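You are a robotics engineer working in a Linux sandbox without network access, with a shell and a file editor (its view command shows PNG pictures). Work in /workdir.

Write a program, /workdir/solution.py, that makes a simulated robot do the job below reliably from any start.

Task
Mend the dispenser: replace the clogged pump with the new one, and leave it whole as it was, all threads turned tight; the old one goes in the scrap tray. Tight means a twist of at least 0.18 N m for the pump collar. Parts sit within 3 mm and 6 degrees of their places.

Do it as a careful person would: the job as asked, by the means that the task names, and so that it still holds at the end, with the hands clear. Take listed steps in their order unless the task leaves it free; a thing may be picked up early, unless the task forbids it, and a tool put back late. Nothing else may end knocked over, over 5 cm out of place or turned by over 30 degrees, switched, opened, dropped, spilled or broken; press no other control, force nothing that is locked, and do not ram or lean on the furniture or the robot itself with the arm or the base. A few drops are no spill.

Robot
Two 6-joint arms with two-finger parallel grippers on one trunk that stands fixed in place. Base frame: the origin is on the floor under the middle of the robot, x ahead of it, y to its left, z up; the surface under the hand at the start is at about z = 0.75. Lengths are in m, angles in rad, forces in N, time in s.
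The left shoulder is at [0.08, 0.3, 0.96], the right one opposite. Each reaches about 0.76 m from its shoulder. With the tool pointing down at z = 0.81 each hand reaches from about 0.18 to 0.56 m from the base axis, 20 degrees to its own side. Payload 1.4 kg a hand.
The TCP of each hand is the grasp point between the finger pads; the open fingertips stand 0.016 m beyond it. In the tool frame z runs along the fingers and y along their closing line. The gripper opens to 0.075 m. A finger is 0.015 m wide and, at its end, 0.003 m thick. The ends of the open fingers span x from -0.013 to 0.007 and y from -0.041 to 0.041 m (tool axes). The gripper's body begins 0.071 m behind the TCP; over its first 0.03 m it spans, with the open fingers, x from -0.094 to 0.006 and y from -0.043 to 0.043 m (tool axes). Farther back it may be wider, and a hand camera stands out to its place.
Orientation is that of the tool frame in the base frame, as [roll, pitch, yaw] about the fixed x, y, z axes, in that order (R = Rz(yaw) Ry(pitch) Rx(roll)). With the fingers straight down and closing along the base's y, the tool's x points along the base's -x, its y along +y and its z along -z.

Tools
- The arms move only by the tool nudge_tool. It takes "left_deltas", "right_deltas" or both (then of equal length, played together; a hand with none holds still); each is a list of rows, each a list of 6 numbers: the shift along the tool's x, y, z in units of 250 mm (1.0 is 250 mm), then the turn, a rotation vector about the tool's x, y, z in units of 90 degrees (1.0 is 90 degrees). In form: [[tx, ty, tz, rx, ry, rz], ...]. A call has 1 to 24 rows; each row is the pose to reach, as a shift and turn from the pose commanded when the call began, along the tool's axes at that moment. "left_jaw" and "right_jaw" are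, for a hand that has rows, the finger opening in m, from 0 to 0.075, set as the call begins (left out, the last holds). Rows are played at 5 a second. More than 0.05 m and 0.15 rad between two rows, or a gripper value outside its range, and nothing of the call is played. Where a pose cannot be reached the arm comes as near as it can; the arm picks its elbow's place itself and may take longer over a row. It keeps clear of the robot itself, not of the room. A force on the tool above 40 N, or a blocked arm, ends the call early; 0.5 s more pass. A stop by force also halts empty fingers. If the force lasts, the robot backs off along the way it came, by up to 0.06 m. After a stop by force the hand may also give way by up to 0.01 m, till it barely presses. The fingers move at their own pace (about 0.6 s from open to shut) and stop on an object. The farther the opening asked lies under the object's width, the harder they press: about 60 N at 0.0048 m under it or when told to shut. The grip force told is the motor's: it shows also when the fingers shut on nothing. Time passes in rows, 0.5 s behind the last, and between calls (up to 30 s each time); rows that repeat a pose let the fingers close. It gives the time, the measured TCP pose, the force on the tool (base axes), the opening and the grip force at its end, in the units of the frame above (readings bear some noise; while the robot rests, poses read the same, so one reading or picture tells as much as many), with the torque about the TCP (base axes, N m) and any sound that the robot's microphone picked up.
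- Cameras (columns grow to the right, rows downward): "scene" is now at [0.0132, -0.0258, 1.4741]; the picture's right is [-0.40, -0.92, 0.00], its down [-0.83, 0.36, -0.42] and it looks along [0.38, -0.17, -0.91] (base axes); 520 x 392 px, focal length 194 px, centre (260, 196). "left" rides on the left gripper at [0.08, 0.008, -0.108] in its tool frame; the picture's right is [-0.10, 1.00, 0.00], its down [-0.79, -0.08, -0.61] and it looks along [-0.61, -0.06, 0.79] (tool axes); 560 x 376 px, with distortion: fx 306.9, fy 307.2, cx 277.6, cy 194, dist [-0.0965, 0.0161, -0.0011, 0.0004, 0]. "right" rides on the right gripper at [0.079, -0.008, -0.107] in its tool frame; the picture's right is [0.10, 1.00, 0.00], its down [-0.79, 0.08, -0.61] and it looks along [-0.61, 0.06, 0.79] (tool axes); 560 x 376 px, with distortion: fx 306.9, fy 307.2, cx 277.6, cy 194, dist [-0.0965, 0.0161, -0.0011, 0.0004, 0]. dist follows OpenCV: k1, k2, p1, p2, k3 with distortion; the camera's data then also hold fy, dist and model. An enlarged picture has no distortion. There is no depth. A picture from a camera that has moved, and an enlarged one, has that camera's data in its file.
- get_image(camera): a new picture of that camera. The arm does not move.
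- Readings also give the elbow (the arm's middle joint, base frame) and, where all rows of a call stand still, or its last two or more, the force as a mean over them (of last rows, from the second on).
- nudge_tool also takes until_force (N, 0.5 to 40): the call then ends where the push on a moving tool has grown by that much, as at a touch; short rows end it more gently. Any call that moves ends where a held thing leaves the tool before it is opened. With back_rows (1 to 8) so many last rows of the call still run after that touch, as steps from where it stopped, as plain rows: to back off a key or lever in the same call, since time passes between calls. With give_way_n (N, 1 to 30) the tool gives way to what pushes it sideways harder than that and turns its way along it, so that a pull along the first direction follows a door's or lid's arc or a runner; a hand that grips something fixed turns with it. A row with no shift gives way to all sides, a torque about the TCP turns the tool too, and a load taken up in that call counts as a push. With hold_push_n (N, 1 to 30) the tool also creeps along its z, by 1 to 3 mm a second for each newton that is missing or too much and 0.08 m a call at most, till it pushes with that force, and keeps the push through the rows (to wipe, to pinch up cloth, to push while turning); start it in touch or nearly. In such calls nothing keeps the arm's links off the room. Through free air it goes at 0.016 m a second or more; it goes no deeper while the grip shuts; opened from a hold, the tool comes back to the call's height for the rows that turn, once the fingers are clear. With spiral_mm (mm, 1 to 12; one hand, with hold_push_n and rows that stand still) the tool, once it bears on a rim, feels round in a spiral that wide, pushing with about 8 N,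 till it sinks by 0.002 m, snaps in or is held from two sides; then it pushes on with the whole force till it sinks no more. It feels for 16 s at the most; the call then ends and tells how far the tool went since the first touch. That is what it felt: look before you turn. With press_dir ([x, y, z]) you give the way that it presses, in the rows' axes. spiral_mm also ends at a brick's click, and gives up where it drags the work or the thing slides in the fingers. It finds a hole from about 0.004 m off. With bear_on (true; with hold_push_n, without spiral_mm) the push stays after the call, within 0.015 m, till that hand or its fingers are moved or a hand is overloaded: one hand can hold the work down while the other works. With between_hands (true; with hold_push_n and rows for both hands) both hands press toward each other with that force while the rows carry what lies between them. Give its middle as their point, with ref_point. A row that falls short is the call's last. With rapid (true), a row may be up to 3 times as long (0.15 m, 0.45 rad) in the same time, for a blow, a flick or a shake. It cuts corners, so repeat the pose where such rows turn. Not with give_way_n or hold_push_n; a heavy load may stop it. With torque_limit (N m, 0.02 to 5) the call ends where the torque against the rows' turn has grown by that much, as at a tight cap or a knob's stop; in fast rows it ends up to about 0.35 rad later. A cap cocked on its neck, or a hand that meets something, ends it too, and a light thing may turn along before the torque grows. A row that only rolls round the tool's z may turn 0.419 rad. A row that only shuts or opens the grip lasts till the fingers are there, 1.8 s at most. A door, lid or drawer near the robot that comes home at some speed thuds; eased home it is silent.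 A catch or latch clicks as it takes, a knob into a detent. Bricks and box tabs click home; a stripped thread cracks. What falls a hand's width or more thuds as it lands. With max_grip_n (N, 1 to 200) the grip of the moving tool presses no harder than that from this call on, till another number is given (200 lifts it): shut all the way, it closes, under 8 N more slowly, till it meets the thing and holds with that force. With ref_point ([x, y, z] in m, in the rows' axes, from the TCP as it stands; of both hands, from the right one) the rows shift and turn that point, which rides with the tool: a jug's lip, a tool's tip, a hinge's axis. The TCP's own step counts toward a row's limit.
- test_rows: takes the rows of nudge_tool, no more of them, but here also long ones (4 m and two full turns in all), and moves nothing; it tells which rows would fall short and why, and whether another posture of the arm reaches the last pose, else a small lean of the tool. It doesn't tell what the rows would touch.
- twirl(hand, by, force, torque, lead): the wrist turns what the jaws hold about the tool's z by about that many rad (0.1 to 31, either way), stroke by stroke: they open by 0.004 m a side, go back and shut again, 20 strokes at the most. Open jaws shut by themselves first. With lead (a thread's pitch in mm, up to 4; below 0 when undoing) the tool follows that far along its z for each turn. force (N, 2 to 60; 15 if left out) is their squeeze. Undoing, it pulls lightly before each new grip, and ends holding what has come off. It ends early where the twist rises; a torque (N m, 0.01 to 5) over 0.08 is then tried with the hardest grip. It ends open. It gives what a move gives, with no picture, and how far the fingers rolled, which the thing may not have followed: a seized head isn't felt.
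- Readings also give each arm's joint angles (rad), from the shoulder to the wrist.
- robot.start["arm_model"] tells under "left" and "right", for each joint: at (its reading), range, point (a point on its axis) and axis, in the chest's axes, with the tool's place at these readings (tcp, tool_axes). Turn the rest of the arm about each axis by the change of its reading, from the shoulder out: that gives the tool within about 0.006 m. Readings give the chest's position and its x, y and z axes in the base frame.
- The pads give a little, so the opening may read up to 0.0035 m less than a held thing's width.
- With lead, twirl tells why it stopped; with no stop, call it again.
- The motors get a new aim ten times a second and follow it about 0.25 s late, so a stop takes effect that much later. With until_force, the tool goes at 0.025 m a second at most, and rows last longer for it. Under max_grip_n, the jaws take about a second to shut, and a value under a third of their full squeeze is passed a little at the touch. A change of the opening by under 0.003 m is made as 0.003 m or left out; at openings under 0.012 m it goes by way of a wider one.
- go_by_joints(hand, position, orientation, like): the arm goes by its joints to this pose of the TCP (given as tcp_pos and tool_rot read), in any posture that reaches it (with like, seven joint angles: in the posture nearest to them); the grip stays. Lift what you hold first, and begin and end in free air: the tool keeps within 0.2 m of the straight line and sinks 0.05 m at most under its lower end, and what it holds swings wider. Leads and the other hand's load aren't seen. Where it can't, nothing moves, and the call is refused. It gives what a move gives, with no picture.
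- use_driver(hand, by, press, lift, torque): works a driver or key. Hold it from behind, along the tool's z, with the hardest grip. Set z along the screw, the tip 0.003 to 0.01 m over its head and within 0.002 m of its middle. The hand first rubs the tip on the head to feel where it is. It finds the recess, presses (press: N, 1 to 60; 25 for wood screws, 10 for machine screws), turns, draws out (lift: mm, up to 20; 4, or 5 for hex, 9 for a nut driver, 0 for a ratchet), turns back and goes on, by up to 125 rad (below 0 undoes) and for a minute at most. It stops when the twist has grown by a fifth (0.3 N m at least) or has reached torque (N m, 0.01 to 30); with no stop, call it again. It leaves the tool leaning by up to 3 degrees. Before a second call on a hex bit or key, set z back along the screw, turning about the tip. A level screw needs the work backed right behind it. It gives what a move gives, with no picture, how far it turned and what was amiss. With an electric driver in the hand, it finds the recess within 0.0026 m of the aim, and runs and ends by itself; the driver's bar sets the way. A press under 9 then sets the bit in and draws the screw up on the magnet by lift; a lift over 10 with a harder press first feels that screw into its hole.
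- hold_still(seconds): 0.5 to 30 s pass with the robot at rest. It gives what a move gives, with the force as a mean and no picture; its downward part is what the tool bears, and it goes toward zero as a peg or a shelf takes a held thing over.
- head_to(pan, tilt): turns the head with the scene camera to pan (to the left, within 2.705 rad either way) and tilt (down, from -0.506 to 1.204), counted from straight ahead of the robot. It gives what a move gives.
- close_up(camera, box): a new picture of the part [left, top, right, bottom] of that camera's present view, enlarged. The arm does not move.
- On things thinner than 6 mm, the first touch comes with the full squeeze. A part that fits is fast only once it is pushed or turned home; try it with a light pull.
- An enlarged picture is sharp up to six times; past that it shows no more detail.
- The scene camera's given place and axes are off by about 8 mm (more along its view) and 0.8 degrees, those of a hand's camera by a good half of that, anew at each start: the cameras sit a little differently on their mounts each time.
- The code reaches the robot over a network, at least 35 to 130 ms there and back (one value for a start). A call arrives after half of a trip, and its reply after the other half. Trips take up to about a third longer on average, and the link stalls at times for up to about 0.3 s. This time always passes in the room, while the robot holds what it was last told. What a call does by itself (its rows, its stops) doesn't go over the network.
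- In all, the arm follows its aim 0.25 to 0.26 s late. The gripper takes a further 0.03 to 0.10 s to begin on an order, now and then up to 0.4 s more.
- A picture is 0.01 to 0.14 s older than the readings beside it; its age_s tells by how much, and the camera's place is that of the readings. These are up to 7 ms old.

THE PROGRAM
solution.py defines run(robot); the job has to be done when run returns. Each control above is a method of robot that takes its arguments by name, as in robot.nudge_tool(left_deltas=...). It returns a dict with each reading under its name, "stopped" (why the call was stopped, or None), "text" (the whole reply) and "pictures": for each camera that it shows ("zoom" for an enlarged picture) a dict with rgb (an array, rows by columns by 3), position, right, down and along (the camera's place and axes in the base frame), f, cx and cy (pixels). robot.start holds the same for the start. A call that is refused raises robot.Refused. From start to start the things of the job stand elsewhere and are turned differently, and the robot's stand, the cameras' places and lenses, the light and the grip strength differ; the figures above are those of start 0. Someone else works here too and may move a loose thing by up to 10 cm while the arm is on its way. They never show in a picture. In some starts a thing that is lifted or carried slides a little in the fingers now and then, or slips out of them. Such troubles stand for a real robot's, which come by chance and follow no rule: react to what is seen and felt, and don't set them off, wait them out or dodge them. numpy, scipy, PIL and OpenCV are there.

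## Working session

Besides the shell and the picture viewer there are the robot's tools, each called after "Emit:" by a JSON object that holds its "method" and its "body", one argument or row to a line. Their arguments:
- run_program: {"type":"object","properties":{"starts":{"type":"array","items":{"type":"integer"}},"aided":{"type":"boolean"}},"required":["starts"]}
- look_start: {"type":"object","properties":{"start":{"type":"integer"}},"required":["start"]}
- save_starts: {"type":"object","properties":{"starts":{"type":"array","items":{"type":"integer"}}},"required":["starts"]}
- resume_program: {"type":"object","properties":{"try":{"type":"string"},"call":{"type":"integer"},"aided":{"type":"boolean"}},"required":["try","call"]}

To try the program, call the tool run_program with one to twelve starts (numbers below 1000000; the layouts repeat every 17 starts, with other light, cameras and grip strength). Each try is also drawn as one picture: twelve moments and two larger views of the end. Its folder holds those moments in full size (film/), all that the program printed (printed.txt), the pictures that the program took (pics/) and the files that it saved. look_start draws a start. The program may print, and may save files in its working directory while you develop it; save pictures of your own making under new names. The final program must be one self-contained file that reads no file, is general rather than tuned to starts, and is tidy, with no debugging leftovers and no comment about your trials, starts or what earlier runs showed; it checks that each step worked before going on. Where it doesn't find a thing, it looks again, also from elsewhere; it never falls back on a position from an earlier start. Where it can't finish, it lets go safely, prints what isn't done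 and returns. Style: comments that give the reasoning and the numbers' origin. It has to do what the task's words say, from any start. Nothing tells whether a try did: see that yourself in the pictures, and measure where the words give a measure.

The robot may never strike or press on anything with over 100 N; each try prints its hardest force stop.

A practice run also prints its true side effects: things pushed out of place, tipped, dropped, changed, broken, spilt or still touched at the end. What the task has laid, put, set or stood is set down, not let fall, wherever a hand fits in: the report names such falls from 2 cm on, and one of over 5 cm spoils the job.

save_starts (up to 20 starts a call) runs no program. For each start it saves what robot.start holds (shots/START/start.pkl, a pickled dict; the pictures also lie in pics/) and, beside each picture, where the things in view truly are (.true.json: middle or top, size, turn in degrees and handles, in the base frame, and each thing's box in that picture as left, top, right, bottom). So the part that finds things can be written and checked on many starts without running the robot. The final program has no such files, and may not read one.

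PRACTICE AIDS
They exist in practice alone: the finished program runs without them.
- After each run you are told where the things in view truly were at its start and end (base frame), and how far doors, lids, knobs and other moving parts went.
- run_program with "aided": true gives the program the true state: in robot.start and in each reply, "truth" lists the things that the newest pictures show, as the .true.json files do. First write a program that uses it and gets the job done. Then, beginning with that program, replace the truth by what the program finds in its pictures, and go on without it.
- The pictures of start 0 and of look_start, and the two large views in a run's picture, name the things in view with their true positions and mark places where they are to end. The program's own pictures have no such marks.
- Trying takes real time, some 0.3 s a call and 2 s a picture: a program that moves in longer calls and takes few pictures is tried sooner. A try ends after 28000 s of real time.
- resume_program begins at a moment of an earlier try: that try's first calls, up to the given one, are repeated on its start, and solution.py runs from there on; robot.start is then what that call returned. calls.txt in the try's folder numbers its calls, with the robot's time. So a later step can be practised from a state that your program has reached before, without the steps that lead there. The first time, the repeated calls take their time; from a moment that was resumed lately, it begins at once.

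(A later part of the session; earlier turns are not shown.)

```bash
cd /workdir; ls; ls dev | head -80; wc -l src/*.py; cat src/85_mender.py
```

```text
build.sh
dev
m.png
m2.png
mont.py
pics
runs
shots
solution.py
src
start0
006_start1.pkl
006_start6.pkl
L.py
R.pkl
X.pkl
_resume.py
a1.py
a2.py
a3.py
a4.py
a5.py
a6.py
b1.py
base.py
c1.py
c10.py
c11.py
c12.py
c2.py
c9.py
cand.py
d0.py
d1.py
d2.py
d3.py
d4.py
d5.py
d6.py
d7.py
dbg.py
drop.py
e1.py
e10.py
e11.py
e2.py
e3.py
e30.py
e4.py
e5.py
e6.py
e7.py
e9.py
ed.py
ex.py
fq.py
g1.py
g1x.py
g2.py
go.py
h1.py
ins.py
ins2.py
jump.py
k1.py
k2.py
k3.py
k4.py
kin.py
lag.py
lag2.py
lag3.py
lg.sh
lib.py
map1.py
mc.py
models.py
n1.py
n2.py
o6.txt
ov.py
p1.py
raw.py
reach.py
reg.py
regd.py
resume.py
s1.py
s2.py
s3.py
s5.py
   194 src/10_geometry.py
   180 src/20_shapes.py
   295 src/30_vision.py
   261 src/40_world.py
   193 src/50_space.py
   120 src/60_rig.py
   162 src/70_scout.py
   242 src/80_handler.py
   668 src/85_mender.py
     4 src/90_run.py
  2319 total


# ------------------------------------------------------------------ mender

class Mender(Handler):
    """The job. The right hand steadies the bottle from the side, the left one works from above.

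    What is still to do follows from where each part is, so after any trouble
    the robot can stand back, look at the table anew and go on."""

    STACK = "new pump", "collar", "head", "cover"
    PITCH, THREAD = 0.003, 0.009  # m that the collar rises in a turn, and in all till it is free
    # N m as read. The wrist's friction reads up to 0.15, so at TIGHT the collar has 0.3 and more.
    BITES, TIGHT = 0.17, 0.45
    # Heights (m) of a part's foot over the bottle's at which it is lined up:
    # just clear of what it goes over or into, and just above the narrowest place.
    GATES = {"new pump": (0.133, 0.075), "collar": (0.168, 0.131), "head": (0.162,), "cover": (0.175, 0.112)}

    def __init__(self, robot):
        super().__init__(robot)
        self.seats = {name: shift(z=z) for name, z in SEAT.items()}
        self.home, self.steadied, self.fitted, self.searches = None, False, set(), Counter()

    def on_bottle(self, name):
        return self.world.parent(name) == "bottle"

    def rise(self):
        """Straight up, as nothing is known yet of what stands round the hands."""
        for hand in HANDS:
            self.move(hand, tool(self.world.place(hand) + 0.085 * UP, 0, 12 * DEG), load=FREE)

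    def survey(self):
        """Stands back and looks for what is not where it was: from the head, and else with the hands' cameras."""
        world = self.world
        for hand in HANDS:
            self.rest(hand)
        overview = self.table_picture()
        for name in world.things:
            if world.parent(name) is None and (name in self.astray or not self.see("scene", name)):
                self.astray.add(name)
                world.lose(name, world.pose(name))
        lost = [name for name in world.things if name in self.astray]
        for name in lost:
            self.searches[name] += 1  # if it is lost a second time, the head's camera may have erred
            if self.searches[name] > 1 or "pump" in name:
                self.fallen.add(name)
            if self.searches[name] % 2 and self.locate("scene", overview, name):
                continue
            found = any(self.locate(hand, self.whole_picture(hand), name) for hand in self.lookouts(world.place(name)))
            for hand in HANDS:
                self.rest(hand)
            # The mending can go on without the old pump.
            if not (found or self.locate("scene", overview, name) or name == "old pump"):
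                raise Trouble(f"the {name} is not to be seen")
        self.space.chart(overview)
        if "spares" in lost and world.parent("new pump") == "spares":
            # The head's camera errs by up to 3 cm, too much to work beside that tray. A close look mends most of it.
            with suppress(NoRoom):
                self.approach("left", "new pump", self.choose_grip(["left"], "new pump")[1])
            self.rest("left")
            self.space.chart(overview)

    def proceed(self):
        world = self.world
        if world.parent("old pump") in ("bottle", "right"):
            for name in ("cover", "head", "collar"):
                if self.on_bottle(name):
                    self.take_off(name)
                if world.held("left") == name:
                    self.park("left")
            self.scrap_old_pump()
        for name in self.STACK:
            if name not in self.fitted:
                self.fit(name)
        self.rest("left")
        self.release()
        self.rest("right")
        if not self.at_home(0.01):
            self.carry_home()
            self.rest("right")
        if "old pump" in self.astray:
            raise Trouble("the old pump is not to be seen")
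        if world.parent("old pump") != "scrap":  # it fell on the way there
            self.scrap_old_pump()

    def fit(self, name):
        if name != "collar" or not self.on_bottle(name):
            self.put_on(name)
        if name == "collar":
            self.screw_on()
        if name == "head":
            self.aim_nozzle()
        if not self.sits_right(name):
            if name == "collar":  # it may be cocked on the thread
                self.unscrew()
            raise Trouble(f"the {name} does not sit right")
        self.world.put(name, "bottle", self.seats[name], World.SEATED)
        self.fitted.add(name)

    def withdraw(self):
        """Takes the hands off the work. They keep the parts that they carry."""
        self.steadied = False
        for hand in HANDS:
            with suppress(Trouble):
                self.feel(hand)
            with suppress(Trouble):
                if self.world.held(hand) == "bottle":
                    self.park(hand)
                elif self.world.held(hand):
                    self.lift(hand)
                elif self.fingers_at[hand]:
                    self.open(hand)
                    self.back_off(hand)
                # Up first, as something may now stand beside the hand.
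                above = shift(z=0.06) @ self.world.pose(hand)
                if above[2, 3] < 0.95 and self.space.room(hand, [above], self.world.width(hand)) > 0:
                    self.edge_to(hand, above)
                self.rest(hand)

    def let_go(self, hand):
        """Puts down what a hand still has: properly if it can be, else as low as the hand gets where it is."""
        with suppress(Trouble):
            return self.park(hand)
        name = self.world.held(hand)
        if name:
            T = resting(name, self.world.pose(name))
            with suppress(Trouble):
                self.lower(hand, self.holding(hand, T), 0.04)
            self.open(hand)
            self.astray.add(name)
            self.fallen.add(name)
            self.back_off(hand)

    def work(self):
        """Goes on after each trouble, till the same one has come four times or there were twelve in all."""
        troubles = Counter()
        while max(troubles.values(), default=0) < 4 and sum(troubles.values()) < 12:
            try:
                if not troubles:
                    self.rise()
                self.survey()
                # A part that twice wouldn't go where it should is taken afresh.
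                if max(troubles.values(), default=0) == 2 and self.world.held("left") in ("cover", "head", "collar"):
                    self.let_go("left")
                    self.survey()
                self.proceed()
                break
            except (Trouble, ValueError) as trouble:  # the latter from a search or a fit that had nothing to go by
                print(f"{trouble}; looking again")
                troubles[str(trouble)] += 1
                self.withdraw()
        for hand in filter(self.world.held, HANDS):
            with suppress(Trouble):
                self.let_go(hand)
                self.rest(hand)
        undone = [f"the {name} is not fitted" for name in self.STACK if name not in self.fitted]
        if self.world.parent("old pump") != "scrap":
            undone.append("the old pump was not seen in the scrap tray")
        if not self.at_home(0.04):
            undone.append("the dispenser is not back in its place")
        print("not done: " + "; ".join(undone) if undone else "the dispenser is mended")

    # The bottle

    def holder(self, T, heading):
        """The steadying grip: the fingertips end short of the bottle's middle, out of the left hand's way."""
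        return shift(*-0.011 * toward(heading)) @ grip_frame("bottle", T, heading, 78 * DEG)

    def work_spot(self, clear_of=None):
        """Where the bottle should stand for both hands to work on it, turned to the holder's heading there."""
        world, space = self.world, self.space
        now, family = world.pose("bottle"), world.family("bottle")
        # Both arms are at their ease a little left of the middle, with the holder pointing away from its shoulder.
        cost = lambda xy, heading: 0.06 * norm(np.subtract(xy, (0.35, 0.07))) + 0.015 * abs(wrap(heading - 35 * DEG))
        options = [(cost(xy, heading), standing(xy, heading)) for heading in np.arange(12.5, 55, 7.5) * DEG
                   for xy in lattice(np.arange(0.33, 0.43, 0.01), np.arange(-0.02, 0.2, 0.01)).reshape(-1, 2)]
        stay = 0.006 if self.home is None else 0.02  # what it is worth not to carry it, and not to carry it again
        options += [(cost(now[:2, 3], yaw_of(T)) - stay, T) for T in (now @ spin(k * np.pi / 2) for k in range(4))]
        if clear_of:
            options = [(cost, T) for cost, T in options if norm(T[:3, 3] - world.place(clear_of)) > 0.1]
        obstacles = space.obstacles([*family, *HANDS])

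        def worth(T):
            room = space.footing("bottle", T, obstacles) + 0.01 * (norm((T - now)[:3, 3]) < MM)
            ahead = world.chains["left"].ahead(T[:3, 3])
            needs = [("left", tool(apply(T, z * UP), ahead + 30 * DEG, lean * DEG))
                     for z, lean in ((0.19, 0), (0.27, 25))]
            needs += [("right", back(self.holder(T, yaw_of(T)), way)) for way in (0, 0.035)]
            for hand, pose in needs:
                if room > -3 * MM:
                    room = min(room, space.room(hand, [pose], 0.075, [*family, *HANDS]))
            return room

        return best(options, worth, -3 * MM, "there is no place where both hands can work on the bottle")

    def take_bottle(self, hand, goal):
        self.take(hand, "bottle", goal)
        if self.home is None:
            self.home = self.world.pose("bottle")
        self.world.gripped(hand, "bottle")

    def carry_bottle(self, ends):
        """Takes the bottle to one of some (cost, frame) places, with whichever hand can."""
        hand, goal, end = self.choose_grip(HANDS, "bottle", ends)
        self.take_bottle(hand, goal)
        self.lift(hand)
        self.set_down(hand, end)
        if hand == "left":
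            self.rest(hand)

    def carry_to(self, spot):
        self.carry_bottle([(0, spot @ spin(k * np.pi / 2)) for k in range(4)])

    def at_home(self, within):
        """Whether the bottle is where it stood; a turn counts by how far it moves points 5 cm from the axis."""
        way = np.eye(4) if self.home is None else inv(self.home) @ self.world.pose("bottle")
        return norm(untwist(way) * np.repeat([1, 0.05], 3)) < within

    def carry_home(self):
        """Back to where it stood; if the hand has no room there, well within the 5 cm and 30 degrees allowed."""
        offsets = [np.zeros(3)] + [0.02 * toward(angle) for angle in np.arange(0, 360, 60) * DEG]
        self.carry_bottle([(norm(offset) + 0.06 * abs(turn), shift(*offset) @ self.home @ spin(turn))
                           for offset in offsets for turn in (0, -14 * DEG, 14 * DEG)])

    def steady(self):
        """The right hand holds the bottle at the work spot."""
        if self.steadied:
            return
        world, spot = self.world, self.work_spot()
        askew = lambda: wrap(yaw_of(world.pose("bottle")) - yaw_of(spot), np.pi / 2)
        if norm(spot[:3, 3] - world.place("bottle")) > MM or abs(askew()) > DEG:
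            self.carry_to(spot)
        T = world.pose("bottle")
        self.take_bottle("right", self.holder(T, yaw_of(spot) + askew()))
        self.steadied = True
        # About 5 N, with its own weight, keep it down when parts are pulled off.
        self.bear("right", 0.8 * self.WIND_UP / world.chains["right"].softness(world.pose("right")) * UP)
        world.rests("bottle", standing(T[:3, 3]))
        world.loosen("right rest", doubt(2, 2, 1, 1))
        self.must_see("right", "bottle")

    def release(self):
        if self.steadied:
            self.steadied = False
            self.open("right")
            self.back_off("right")

    # Taking apart

    def pull(self, most):
        """Pulls the left hand up, ever harder up to `most` newtons. Tells whether it came away."""
        start = self.world.pose("left")
        for force in range(3, most + 1, 3):
            self.move("left", shift(z=2 * MM) @ start, load=-force * UP, pace=0.008)
            if self.world.place("left")[2] > start[2, 3] + 0.007:
                return True
        self.bear("left", FREE)
        return False

    def close_looks(self, name):
        """Yields close pictures of a part, aslant to its axis, from one side after the other."""
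        world, opening, tried = self.world, GRIPS[name].opening, []
        for _ in range(4):
            T = world.pose(name)
            if tried or norm(world.place("left") - T[:3, 3]) > 0.09:
                goals = [grip_frame(name, T, heading, 12 * DEG) for heading in np.arange(0, 360, 15) * DEG]
                options = [(self.awkward("left", goal) + novelty(angles_of(goal)[0], tried)
                            + 0.03 * abs(goal[:3, 1] @ T[:3, 2]), goal) for goal in goals]
                goal = best(options, lambda goal: self.grip_room("left", name, back(goal, 0.03)))
                self.travel("left", self.stance("left", goal, opening, 0.06), jaw=opening)
            self.must_see("left", name, margin=0.035)  # first with all that it sits on
            tried.append(angles_of(world.pose("left"))[0])
            yield self.must_see("left", name, around=world.skin(name), margin=0.02).view

    def find_attitude(self, name):
        """Sees from close by which way up a fallen part rests; from afar its ends look alike."""
        world, centred = self.world, inv(waist(name))
        for view in self.close_looks(name):
            there = standing((world.pose(name) @ waist(name))[:2, 3], yaw_of(world.pose(name)))
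            T = self.choose("left", name, [(view, None, resting(name, there @ turn @ centred), doubt(3, 1, 1, 6))
                                           for turn in attitudes(name)])
            if T is None:
                continue
            world.rests(name, T)
            wrong = name == "cover" and self.space.cover_reversed("left", view)
            if wrong:
< truncated lines 391-482 >
...est("left")
            self.release()
            self.fetch("old pump")

        def lying(place, z=0.0):
            """The pump in the tray, on its flange and the end of its tube, the hand on top but for a roll."""
            x, y, turn, roll = place
            pump = shift(z=z) @ world.pose("scrap") @ lying_in_scrap(x, y, turn)
            fingers = world.between("old pump", "right")[:3, 2]
            return pump @ spin(roll - bearing(fingers))

        # The tray's floor is 183 by 113 mm: these places leave 10 mm or more round the pump.
        places = [(x, y, end + skew * DEG, roll * DEG) for x in (-0.012, 0, 0.012) for end in (0, np.pi)
                  for y, skew in ((0, 0), (0, 15), (0, -15), (0, 30), (0, -30), (0.022, 0), (-0.022, 0))
                  for roll in (0, -15, 15)]
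        hand_at = lambda place, z=0.0: self.holding("right", lying(place, z))
        options = [(np.abs([x, y, wrap(turn, np.pi), roll]) @ [0.15, 0.1, 0.005, 0.02]
                    + self.awkward("right", hand_at((x, y, turn, roll))), (x, y, turn, roll))
                   for x, y, turn, roll in places]
        worth = lambda place: self.space.room("right", [hand_at(place, z) for z in (0.012, 0.06)],
                                              GRIPS["old pump"].opening, ["scrap"])
        place = best(options, worth, -3 * MM, "the scrap tray is out of reach")
        self.bring("right", lying(place, 0.06))
        # Only one end of the tray is in view from here, and this far out the hand may be 4 cm off.
        view, T = self.picture("right", world.skin("scrap"), 0.03), world.pose("scrap")
        suspects = [(view, None, T @ shift(x, y), doubt(7, 0.3, 0.1, 3))
                    for x in np.arange(-3, 4) * 0.015 for y in (-0.02, 0, 0.02)]
        if self.choose("right", "scrap", suspects, self.SURE) is None:
            self.astray.add("scrap")
            raise Trouble("the scrap tray is not where it was")
        self.bring("right", lying(place, 0.025))
        self.see("right", "scrap")
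        if abs(self.lower("right", hand_at(place))) > 0.01:
            raise Trouble("the old pump does not rest in the scrap tray")
        self.feel("right")
        self.open("right", "scrap")
        self.back_off("right")
        self.move("right", back(world.pose("right"), 0.03))
        if self.choose("right", "old pump", self.in_scrap("right")) is None:
            world.rehang("old pump", None)
            self.astray.add("old pump")
            raise Trouble("the old pump is not to be seen in the scrap tray")
        self.check_scrap()
        self.rest("right")

    # The collar's thread

    def at_collar(self, heading):
        """The pads end 6 mm ahead of the TCP, so the collar is kept a little behind it."""
        return grip_frame("collar", self.world.pose("collar"), heading, 0) @ shift(x=1.5 * MM)

    def round_collar(self, start, end, load=None):
        """Turns the hand about the collar's axis. The readings' error changes on the way, so that is given in parts."""
        headings = np.linspace(start, end, int(abs(end - start) / (30 * DEG)) + 2)[1:]
        self.move("left", *map(self.at_collar, headings), load=load)

    def stroke(self):
        """The headings between which the left hand can turn the collar without meeting the right one."""
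        ahead = self.world.chains["left"].ahead(self.world.place("collar"))
        headings = ahead + np.arange(-120, 121, 5) * DEG
        rooms = np.array([self.space.room("left", [self.at_collar(heading)], GRIPS["collar"].opening,
                                          self.world.family("bottle")) for heading in headings])
        runs = np.cumsum(rooms < min(4 * MM, rooms.max() / 2))
        free = headings[runs == runs[rooms.argmax()]][1:]
        if len(free) < 6:
            raise Trouble("there is no room to turn the collar")
        return free[0], free[-1]

    def regrip(self, start, heading):
        self.open("left")
        self.round_collar(start, heading, FREE)
        self.see("left", "collar", around=self.world.skin("collar"), margin=0.03)
        self.settle("left", self.at_collar(heading), 1.5 * MM)
        self.shut("left", "collar")

    def wind(self, angle):
        """Takes in that the collar was turned by this much, to the left."""
        parent, T = self.world.things["collar"]
        self.world.things["collar"] = parent, shift(z=self.PITCH * angle / (2 * np.pi)) @ T
        self.world.loosen("collar", doubt(0, 0.4, 0, 0))

    def unscrew(self):
        first, last = self.stroke()
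        self.take("left", "collar", self.at_collar(first))
        for _ in range(int(5 * 2 * np.pi / (last - first))):  # the thread has about three turns
            self.wind(last - first)
            self.round_collar(first, last)
            grip = self.world.between("left", "collar")
            if self.pull(6):
                self.world.put("collar", "left", grip, doubt(1.5, 2, 2, 1))
                self.world.gripped("left", "collar")
                return self.lift("left")
            self.regrip(last, first)
        raise Trouble("the collar does not come off")

    # Putting together

    def pick(self, hand, name, goal):
        self.take(hand, name, goal)
        self.world.gripped(hand, name)
        self.lift(hand)

    def repark(self, name):
        """Takes a part however it can be taken, and sets it where there is room."""
        hand, goal, _ = self.choose_grip(HANDS, name, anyhow=True)
        self.pick(hand, name, goal)
        self.park(hand)
        self.rest(hand)

    def make_room(self, name):
        """One step toward a grip on a part in a tight place: the holder, the part or its neighbour goes."""
        world = self.world
        self.rest("left")
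        if self.steadied:
            self.release()
            return self.rest("right")
        try:
            self.repark(name)
        except NoRoom:
            others = [other for other in ("bottle", *self.STACK) if other != name and world.parent(other) is None]
            other = min(others, key=lambda other: norm(world.place(other) - world.place(name)))
            if world.held("left") or world.held("right") or norm(world.place(other) - world.place(name)) > 0.12:
                raise
            if other == "bottle":
                self.carry_to(self.work_spot(name))
            else:
                self.repark(other)

    def fetch(self, name):
        """Takes a part with a grip that serves for the next step, after setting it right if need be."""
        world, hand, ends = self.world, self.hand_for(name), []
        if name == "head":  # best so that it can go on with its nozzle as it was
            ends = [(0.01 * abs(turn), world.pose("bottle") @ self.seats[name] @ spin(turn))
                    for turn in np.arange(-180, 180, 45) * DEG]
        for _ in range(7):
            try:
                if name in self.fallen and "pump" not in name and not world.parent(name):
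                    self.find_attitude(name)
                if name == "head" and not tumbled(world.pose(name)):
                    self.find_nozzle()
                return self.pick(hand, name, self.choose_grip([hand], name, ends)[1])
            except NoRoom:
                if world.held(hand) or world.parent(name):
                    raise
                self.make_room(name)
        raise Trouble(f"the {name} can't be taken")

    def neck(self, heights=(0.095, 0.175)):
        """Points round the top of the dispenser."""
        return apply(self.world.pose("bottle"), lattice([-0.02, 0.02], [-0.02, 0.02], heights).reshape(-1, 3))

    def way_on(self, name):
        """Chooses how the hand is turned to put its part on. Returns the hand's frame by the part's height."""
        world = self.world
        family = world.family("bottle")
        ahead = world.chains["left"].ahead(world.place("bottle"))
        # The head goes on with its nozzle as it was if there is room for that; else it is turned afterwards.
        liked, price = ahead, 2 * MM
        if name == "head":
            liked, price = angles_of(self.holding("left", world.pose("bottle") @ self.seats[name]))[0], 15 * MM
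        options = [(price * abs(off), liked + off) for off in np.arange(-180, 180, 10) * DEG]

        def worth(heading):
            low, high = (self.holding("left", self.over_bottle(z, heading)) for z in (SEAT[name], self.GATES[name][0]))
            return self.space.room("left", [low, high, back(low, 0.04)], GRIPS[name].opening, family)

        heading = best(options, worth, -5 * MM, f"there is no room to put the {name} on")
        if name != "head":
            return lambda z: self.over_bottle(z, heading)
        world.loosen("new pump", doubt(0.6, 0, 0, 0))  # its play in the neck is as much as the head forgives
        turn = spin(yaw_of(inv(world.pose("new pump")) @ self.over_bottle(0, heading)))
        return lambda z: world.pose("new pump") @ shift(z=z - SEAT["new pump"]) @ turn

    def line_up(self, name, at, z, load=None):
        """Brings the held part to a height on the axis, by both hands' cameras."""
        self.move("left", self.holding("left", at(z + 0.004)), pace=0.008, load=load)
        around = self.neck((0.135, 0.185)) if name == "head" else self.neck()
        for _ in range(2):
            for camera, margin in (("right", 0.015), ("left", 0.025)):
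                self.see(camera, name, "bottle", around=around, margin=margin)
            self.settle("left", self.holding("left", at(z)), 0.6 * MM)

    def put_on(self, name):
        world = self.world
        self.steady()
        if world.held("left") != name:
            self.fetch(name)
        if not self.steadied:
            self.rest("left")
            self.steady()
        at, gates = self.way_on(name), self.GATES[name]
        z = SEAT[name] + self.THREAD * (name == "collar")
        above = lambda: world.between("bottle", name)[2, 3] - z

        def press(force, T=np.eye(4)):
            with suppress(Trouble):  # a hard push may end as a blocked arm
                self.move("left", world.pose("bottle") @ shift(z=above()) @ T @ seated, load=force * UP)

        self.bring("left", at(gates[0] + 0.008))
        for gate in gates[:-1]:
            self.line_up(name, at, gate)
        for attempt in range(7):
            self.line_up(name, at, gates[-1], FREE if attempt else None)
            seated = inv(world.pose("bottle")) @ self.holding("left", at(z))  # the hand's frame, in the bottle's
            spiral = shift(*0.5 * MM * np.sqrt(attempt) * toward(2.4 * attempt))  # each attempt a little aside
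            self.lower("left", world.pose("bottle") @ spiral @ seated)
            self.see("right", name, "bottle", around=self.neck())
            # Caught on a rim, it is wriggled under a light push; if friction holds it there, it is set on anew.
            for k in range(4):
                if above() > 4 * MM:
                    press(4, frame(rotation((-1) ** k * 10 * DEG * UP), 0.4 * MM * k * toward(2.4 * k)))
            if above() < 4 * MM:
                break
        else:
            raise Trouble(f"the {name} does not go on")
        if name == "head":
            press(12)
        if name == "cover":  # it snaps home at 15 to 20 N, and pops off at a small pull
            self.heard = ""
            for force in range(12, 37, 4):
                press(force)
                if "snap" in self.heard:
                    break
        self.feel("left")
        self.open("left", "bottle", 2 * UP)
        if above() < 0:  # it can't be lower than its seat: the fingers have slid down on it
            world.put(name, "bottle", shift(z=z) @ spin(yaw_of(world.between("bottle", name))), world.SEATED)
        self.back_off("left")
        if name == "cover" and self.heard.rfind("snap") <= self.heard.rfind("pop"):
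            raise Trouble("the cover has not snapped home")

    def aim_nozzle(self):
        """Turns the head on its stem till the nozzle points as it did, to a third of the 6 degrees allowed."""
        world = self.world
        for turns_left in range(3, -1, -1):
            world.loosen("bottle", doubt(0, 0, 0, 3))  # it may have turned a little in the holder's fingers
            self.find_nozzle()
            off = yaw_of(inv(self.seats["head"]) @ world.between("bottle", "head"))
            if abs(off) < (2 if turns_left else 4) * DEG:
                return
            if turns_left:
                end = world.pose("head") @ spin(-np.clip(off, -np.pi / 2, np.pi / 2))
                self.take("left", "head", self.choose_grip(["left"], "head", [(0, end)])[1])
                world.rehang("head", "left")
                self.move("left", self.holding("left", end))
                self.settle("left", self.holding("left", end))
                self.open("left", "bottle")
                self.back_off("left")
        raise Trouble("the nozzle does not point as it did")

    def sits_right(self, name):
        """Sees from two sides that a part fits the pictures better on its seat than 5 or 10 mm above it."""
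        world, scores, share = self.world, np.zeros(3), 0
        seat = shift(z=SEAT[name]) @ spin(yaw_of(world.between("bottle", name)))
        for camera in HANDS:
            self.see(camera, "bottle", around=self.neck())
            view, fits = self.picture(camera, self.neck(), 0.012), []
            with world.supposing():
                for z in (0, 5 * MM, 10 * MM):
                    world.put(name, "bottle", shift(z=z) @ seat, doubt(0.3, 0.5, 0.7, 1))
                    fits.append(world.match(camera, view, world.family("bottle"))[0])
            scores += [max(fit.score, 0) for fit in fits]
            share += fits[0].share[name] / 2
        return scores.argmax() == 0 and share >= self.SEEN

    def screw_on(self):
        """Turns the collar down in steps, small ones once it begins to bite, until the twist is well over 0.18 N m."""
        world = self.world
        self.steady()
        first, last = self.stroke()
        self.take("left", "collar", self.at_collar(last))
        heading, torque = last, 0
        for _ in range(150):  # three turns take about 70 steps
            step = 15 * DEG if torque < self.BITES else 4 * DEG
            if heading - step < first - 5 * DEG:
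                self.regrip(heading, last)
                heading = last
            heading -= step
            self.wind(-step)
            self.move("left", self.at_collar(heading), load=3 * UP)
            if abs(world.width("left") - GRIPS["collar"].width) > 2.5 * MM:
                raise Trouble("the fingers slid off the collar")
            torque = world.readings["left_moment"][2]
            if torque > self.BITES:
                torque = self.call("hold_still", seconds=1)["left_moment"][2]
                if torque > self.TIGHT:
                    break
        else:
            raise Trouble("the collar does not get tight")
        self.open("left")
        self.back_off("left")
```

```bash
cd /workdir; cat src/40_world.py; cat dev/L.py
```

```text
# ------------------------------------------------------------------- world

def doubt(xy, z, tilt, yaw):
    """Standard deviations of a frame, from mm and degrees."""
    return np.array([xy * MM, xy * MM, z * MM, tilt * DEG, tilt * DEG, yaw * DEG])


class World:
    """A Kalman filter over where the hands, cameras and things truly are.

    The hands lie up to 20 mm and 7 degrees from their readings. That error is
    kept as joint offsets, sag under the arm's weight, an offset of the tool and
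    a small rest that holds only near the present posture. Each thing hangs on
    a parent (the room, a hand or another thing). Every picture improves all."""

    ARM_DOUBT = np.r_[np.array([0.8, 2.5, 2.5, 3, 1.5, 2.2]) * DEG, np.array([0.15, 0.15, 0.5, 1]) * DEG,
                      doubt(2.5, 5, 0.7, 0.7)]
    REST_DOUBT = doubt(1.5, 1.5, 0.45, 0.45)
    SEATED = doubt(0.1, 0.1, 0.1, 0.5)

    def __init__(self, start):
        chest = np.array(start["chest position"])
        self.chains = {h: Chain(start["arm_model"][h], chest) for h in HANDS}
        self.x, self.P, self.slots = np.zeros(0), np.zeros((0, 0)), {}
        self.things, self.mounts, self.readings, self.read, self.q, self.levers = {}, {}, start, {}, {}, {}
        self.reset("scene", np.r_[8 * MM, 8 * MM, 15 * MM, [0.8 * DEG] * 3])  # as the task gives it
        self.scene_told = np.eye(4)
        for hand in HANDS:
            self.reset(hand, self.ARM_DOUBT)
            self.reset(hand + " rest", self.REST_DOUBT)
        self.note(start)
        for name, y in (("scrap", -0.2), ("spares", 0.2), ("bottle", 0)):  # to be looked for ahead of the robot
            self.lose(name, shift(0.45, y))
        for name in ("old pump", "collar", "head", "cover"):
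            self.put(name, "bottle", shift(z=SEAT[name]), self.SEATED)
        self.put("new pump", "spares", shift(z=SPARE_SEAT), doubt(1, 0.5, 1, 1))
        self.told_mounts = {h: inv(self.read[h]) @ View(start["pictures"][h]).told for h in HANDS}
        for hand in HANDS:
            self.fit_mount(hand, View(start["pictures"][hand]))

    def reset(self, slot, sigma):
        if slot not in self.slots:
            self.slots[slot] = len(self.x) + np.arange(len(sigma))
            self.x, self.P = np.pad(self.x, (0, len(sigma))), np.pad(self.P, (0, len(sigma)))
        k = self.slots[slot]
        self.x[k], self.P[k], self.P[:, k] = 0, 0, 0
        self.P[k, k] = sigma ** 2

    def loosen(self, slot, sigma, axes=np.eye(4)):
        """Adds doubt; for a thing, `axes` (in its own frame) are those that it may have moved along and about."""
        R, k = axes[:3, :3], self.slots[slot]
        spread = np.block([[R, np.cross(axes[:3, 3], R.T).T], [0 * R, R]]) * sigma
        self.P[np.ix_(k, k)] += spread @ spread.T

    @contextmanager
    def supposing(self):
        """Whatever is put or taken in within this block is forgotten after it."""
        known = dict(self.things), self.x.copy(), self.P.copy()
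        try:
            yield
        finally:
            self.things, self.x, self.P = known

    def note(self, reply):
        """Takes in new readings. The rest of a hand's error fades as its joints move on."""
        if "left_tcp_pos" not in reply:
            return
        self.readings = reply
        for hand in HANDS:
            q = np.array(reply[hand + "_joint angles"])[Chain.JOINTS]
            travel = norm(q - self.q.get(hand, q))
            if travel > 0.004:  # more than the readings' noise
                keep, k = np.exp(-travel / 1.5 - 0.02), self.slots[hand + " rest"]
                self.x[k] *= keep
                self.P[k] *= keep
                self.P[:, k] *= keep
                self.loosen(hand + " rest", self.REST_DOUBT * np.sqrt(1 - keep ** 2))
            self.q[hand], self.levers[hand] = q, self.lever(hand, q)
            roll, pitch, yaw = reply[hand + "_tool_rot"]
            R = rotation([0, 0, yaw]) @ rotation([0, pitch, 0]) @ rotation([roll, 0, 0])
            self.read[hand] = frame(R, reply[hand + "_tcp_pos"])

    def lever(self, hand, q):
        """How the arm's error terms shift and turn the tool (base axes) in a posture."""
        T, points, J = self.chains[hand].forward(q)
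        # Rough link masses (kg), their middles and the joint that carries each.
        links = ((1.4, points[1:3].mean(0), 1), (1.0, points[2:4].mean(0), 2), (0.7, points[4], 3),
                 (0.8, apply(T, [-0.035, 0, -0.1]), 5))
        load = [sum(9.8 * mass * np.cross(middle - points[j], -UP) @ J[3:, j] for mass, middle, k in links if k >= j)
                for j in range(1, 5)]
        return np.hstack([J, J[:, 1:5] * load, np.kron(np.eye(2), T[:3, :3])])

    def width(self, hand):
        return self.readings[hand + "_width"]

    def pose(self, name, x=None):
        """The true frame of a hand or a thing."""
        x = self.x if x is None else x
        if name is None:
            return np.eye(4)
        if name in HANDS:
            error = self.levers[name] @ x[self.slots[name]] + x[self.slots[name + " rest"]]
            T = self.read[name]
            return frame(rotation(error[3:]) @ T[:3, :3], T[:3, 3] + error[:3])
        parent, T = self.things[name]
        return self.pose(parent, x) @ T @ twist(x[self.slots[name]])

    def place(self, name):
        return self.pose(name)[:3, 3]

    def height_doubt(self, name):
        J = slopes(lambda x: self.pose(name, x)[2, 3], self.x)[1]
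        return np.sqrt(J @ self.P @ J)

    def between(self, parent, name):
        return inv(self.pose(parent)) @ self.pose(name)

    def camera(self, name, x=None):
        x = self.x if x is None else x
        if name == "scene":
            return self.scene_told @ twist(x[self.slots["scene"]])
        return self.pose(name, x) @ self.mounts[name]

    def note_view(self, camera, view):
        """Takes in the camera frame that came with a picture; it has more digits than the readings."""
        if camera == "scene":
            self.scene_told = view.told
        else:
            self.read[camera] = view.told @ inv(self.told_mounts[camera])
        return view

    def as_read(self, hand, goal):
        """What the readings will say when the hand truly is at the goal."""
        q, _ = self.chains[hand].solve(goal, self.q[hand])
        for _ in range(2):
            keep = np.exp(-norm(q - self.q[hand]) / 1.5)
            error = self.lever(hand, q) @ self.x[self.slots[hand]] + keep * self.x[self.slots[hand + " rest"]]
            read = frame(rotation(-error[3:]) @ goal[:3, :3], goal[:3, 3] - error[:3])
            q, _ = self.chains[hand].solve(read, q)
        return read

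    def put(self, name, parent, T, sigma):
        """Hangs a thing on a parent, at T in the parent's frame. sigma is along and about the parent's axes."""
        self.things[name] = parent, T
        self.reset(name, np.zeros(6))
        self.loosen(name, sigma, waist(name) @ frame(T[:3, :3].T))

    def lose(self, name, T):
        """Keeps a thing out of sight and out of the way till it is found: under the floor where it last was."""
        self.put(name, None, standing(T[:3, 3], yaw_of(T), -1), doubt(0, 0, 0, 0))

    def rehang(self, name, parent, S=np.eye(4)):
        """Hangs a thing on another parent, where it is; or moved by S in its own frame."""
        k = self.slots[name]
        T, A = self.between(parent, name) @ S, np.eye(len(self.x))
        A[k] = slopes(lambda x: untwist(inv(self.pose(parent, x) @ T) @ self.pose(name, x) @ S), self.x)[1]
        self.things[name], self.x[k], self.P = (parent, T), 0, A @ self.P @ A.T

    def observe(self, function, sigma):
        """Takes in that function(state) is zero, give or take sigma."""
        miss, J = slopes(function, self.x)
        gain = self.P @ J.T @ np.linalg.inv(J @ self.P @ J.T + np.diag(np.square(sigma)))
        self.x, self.P = self.x - gain @ miss, self.P - gain @ J @ self.P

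    def rests(self, name, T):
        """Takes in that a thing rests on the table, as high and as tilted as the frame T."""
        self.rehang(name, None)
        self.loosen(name, doubt(1, 3, 2, 1), frame(T[:3, :3].T))
        self.observe(lambda x: (self.pose(name, x) - T)[2], [0.1 * DEG] * 3 + [0.2 * MM])

    def gripped(self, hand, name):
        """Takes in that the jaws have shut on a thing: its axis then lies midway between them."""
        self.rehang(name, hand)
        self.loosen(name, np.r_[0.5 * MM, 3 * MM, 0.5 * MM, 2 * DEG, DEG, 2 * DEG], self.between(name, hand))
        self.loosen(hand + " rest", doubt(0.7, 0.5, 0.2, 0.2))

        def skew(x):
            T = inv(self.pose(hand, x)) @ self.pose(name, x)
            axis, foot = T[:3, 2], T[:3, 3]
            square = np.sin(4 * np.arctan2(T[1, 0], T[1, 1])) / 4 if name == "bottle" else 0  # its sides are flat
            return np.r_[(foot - axis * (axis @ foot))[1], axis[1], square]

        self.observe(skew, [0.5 * MM, DEG, DEG])

    def shake(self, name, far):
        """Adds the doubt that a thing has moved by about `far` metres in the way that it is free to."""
        parent, turn = self.parent(name), far / 0.04
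        if parent in HANDS:  # it can slide and swing between the pads
            sigma = np.r_[far, 0.05 * far, far, 0.05 * turn, turn, 0.2 * turn]
            self.loosen(name, sigma, self.between(name, parent))
        elif parent is None:
            self.loosen(name, np.r_[far, far, 0, 0, 0, turn / 2], waist(name) @ frame(self.pose(name)[:3, :3].T))

    def parent(self, name):
        return self.things[name][0] if name in self.things else "lost"

    def root(self, name):
        """The thing that carries it on the table or in a hand; maybe itself."""
        return self.root(self.parent(name)) if self.parent(name) in self.things else name

    def held(self, hand):
        return next((name for name in self.things if self.parent(name) == hand), None)

    def bulk(self, name):
        """(solid, frame) pairs of a hand or a thing."""
        if name in HANDS:
            return hand_bulk(self.pose(name), self.width(name)) + wrist_bulk(self.pose(name), self.q[name])
        return bulk_at(name, self.pose(name))

    def skin(self, *names):
        return skin([pair for name in names for pair in self.bulk(name)])

    def family(self, name):
        """A thing and all that sits on it."""
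        return [name] + [n for child in self.things if self.parent(child) == name for n in self.family(child)]

    def finger_frames(self, hand, T):
        return {side: T @ shift(y=side * self.width(hand) / 2) for side in FINGERS}

    def fit_mount(self, hand, view):
        """Finds where a hand's camera sits from the fingers that it sees."""
        mount = self.told_mounts[hand]
        sigma = doubt(5, 6, 0.45, 0.45)  # as the task gives it

        def scene(z):
            T = inv(mount @ twist(sigma * z))
            return self.finger_frames(hand, T), [(PALM[0], T)]

        self.mounts[hand] = mount @ twist(sigma * best_fit(view, FINGERS, scene, 6).z)

    def match(self, camera, view, names):
        """Fits the named things to a picture; everything else only hides them.

        Returns the fit, and how its z changes the state."""
        others = [n for n in self.things if n not in names]
        eye = inv(self.camera(camera))
        fixed = [(solid, eye @ self.pose(n)) for n in others for solid in SHAPES[n] if not solid.clear]
        for hand in HANDS:
            T = eye @ self.pose(hand)
            fixed += [(solid, T) for solid in (PALM[:1] if hand == camera else PALM)]
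            fixed += [(solid, F) for side, F in self.finger_frames(hand, T).items() for solid in FINGERS[side]]

        def frames(x):
            eye = inv(self.camera(camera, x))
            return {name: eye @ self.pose(name, x) for name in names}

        # Only those few directions of the state matter that move the things in this picture.
        values, vectors = np.linalg.eigh(self.P)
        root = vectors * np.sqrt(np.maximum(values, 0))
        now = frames(self.x)
        moves = lambda x: np.concatenate([untwist(inv(now[n]) @ T) * np.repeat([1, 0.05], 3)
                                          for n, T in frames(x).items()])
        _, sizes, ways = np.linalg.svd(slopes(moves, self.x)[1] @ root, full_matrices=False)
        basis = root @ ways[sizes > min(0.03 * MM, sizes[0] / 2)].T
        scene = lambda z: (frames(self.x + basis @ z), fixed)
        return best_fit(view, {n: SHAPES[n] for n in names}, scene, basis.shape[1]), basis

    def accept(self, fit, basis):
        self.x = self.x + basis @ fit.z
        self.P = self.P - basis @ (np.eye(len(fit.z)) - fit.covariance) @ basis.T
import sys,pickle,json,glob,time,copy
for f in sorted(glob.glob('/workdir/src/[1-8]*.py')): exec(compile(open(f).read(),f,'exec'))
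exec(compile(open('/workdir/dev/dbg.py').read(),'dbg.py','exec'))
def load(run): return pickle.load(open(f'/workdir/runs/{run}/log.pkl','rb'))
def rundir(run): return sorted(glob.glob(f'/workdir/runs/{run}*'))[0]
start0=pickle.load(open('/workdir/shots/0/start.pkl','rb'))
def looks(run):
    d=rundir(run); L=pickle.load(open(d+'/looks.pkl','rb'))
    for e in L: e['dir']=d
    return {e['n']:e for e in L[::-1]}
def view_of(e): return View(dict(e['pic'],rgb=cv2.imread(e['dir']+'/pics/'+e['pic']['file'])[...,::-1]))
def world_of(e):
    w=World.__new__(World); w.__dict__.update(copy.deepcopy(e['state']))
    w.chains={h:Chain(start0['arm_model'][h],np.array(start0['chest position'])) for h in HANDS}
    return w
def calls(run): return pickle.load(open(rundir(run)+'/calls.pkl','rb'))
_files={}
def picfile(d,n):
    if d not in _files:
        C=pickle.load(open(d+'/calls.pkl','rb')); ns=[i+1 for i,c in enumerate(C) if c[0] in('get_image','close_up')]
        F=sorted((f for f in glob.glob(d+'/pics/*.png') if '/000_' not in f),key=lambda f:int(f.split('/')[-1].split('_')[0]))
        if len(F)!=len(ns): print('pics',len(F),'calls',len(ns))
        _files[d]=dict(zip(ns,F[-len(ns):]))
    return _files[d][n]
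def view_of(e): return View(dict(e['pic'],rgb=cv2.imread(picfile(e['dir'],e['n']))[...,::-1]))
class NoRobot:
    class Refused(Exception): pass
def state(run,n=None,step=None):
    d=rundir(run)
    if step: n=int(__import__('re').search(r'>> %s\s*@(\d+)'%step,open(d+'/log.txt').read())[1])
    Log.say=lambda *a:0
    return restore(NoRobot,pickle.loads(pickle.load(open(d+'/states.pkl','rb'))[n]))
def mapim(s,extra=[]):
    sp=s.space; im=np.zeros(sp.to_edge.shape+(3,),np.uint8); im[sp.to_edge>0]=(150,110,40); im[sp.to_clutter<0]=(255,0,0)
    im=cv2.resize(im,None,fx=2,fy=2,interpolation=cv2.INTER_NEAREST)
    for solid,T in sp.ROBOT+[p for n in s.world.things for p in s.world.bulk(n)]+extra:
        q=(apply(T,solid.points)[:,1::-1]-[-.7,0])/.0025; cv2.polylines(im,[cv2.convexHull(q.astype(np.int32))],True,(255,255,255),1)
    return np.ascontiguousarray(im[280::-1,500:60:-1])
```

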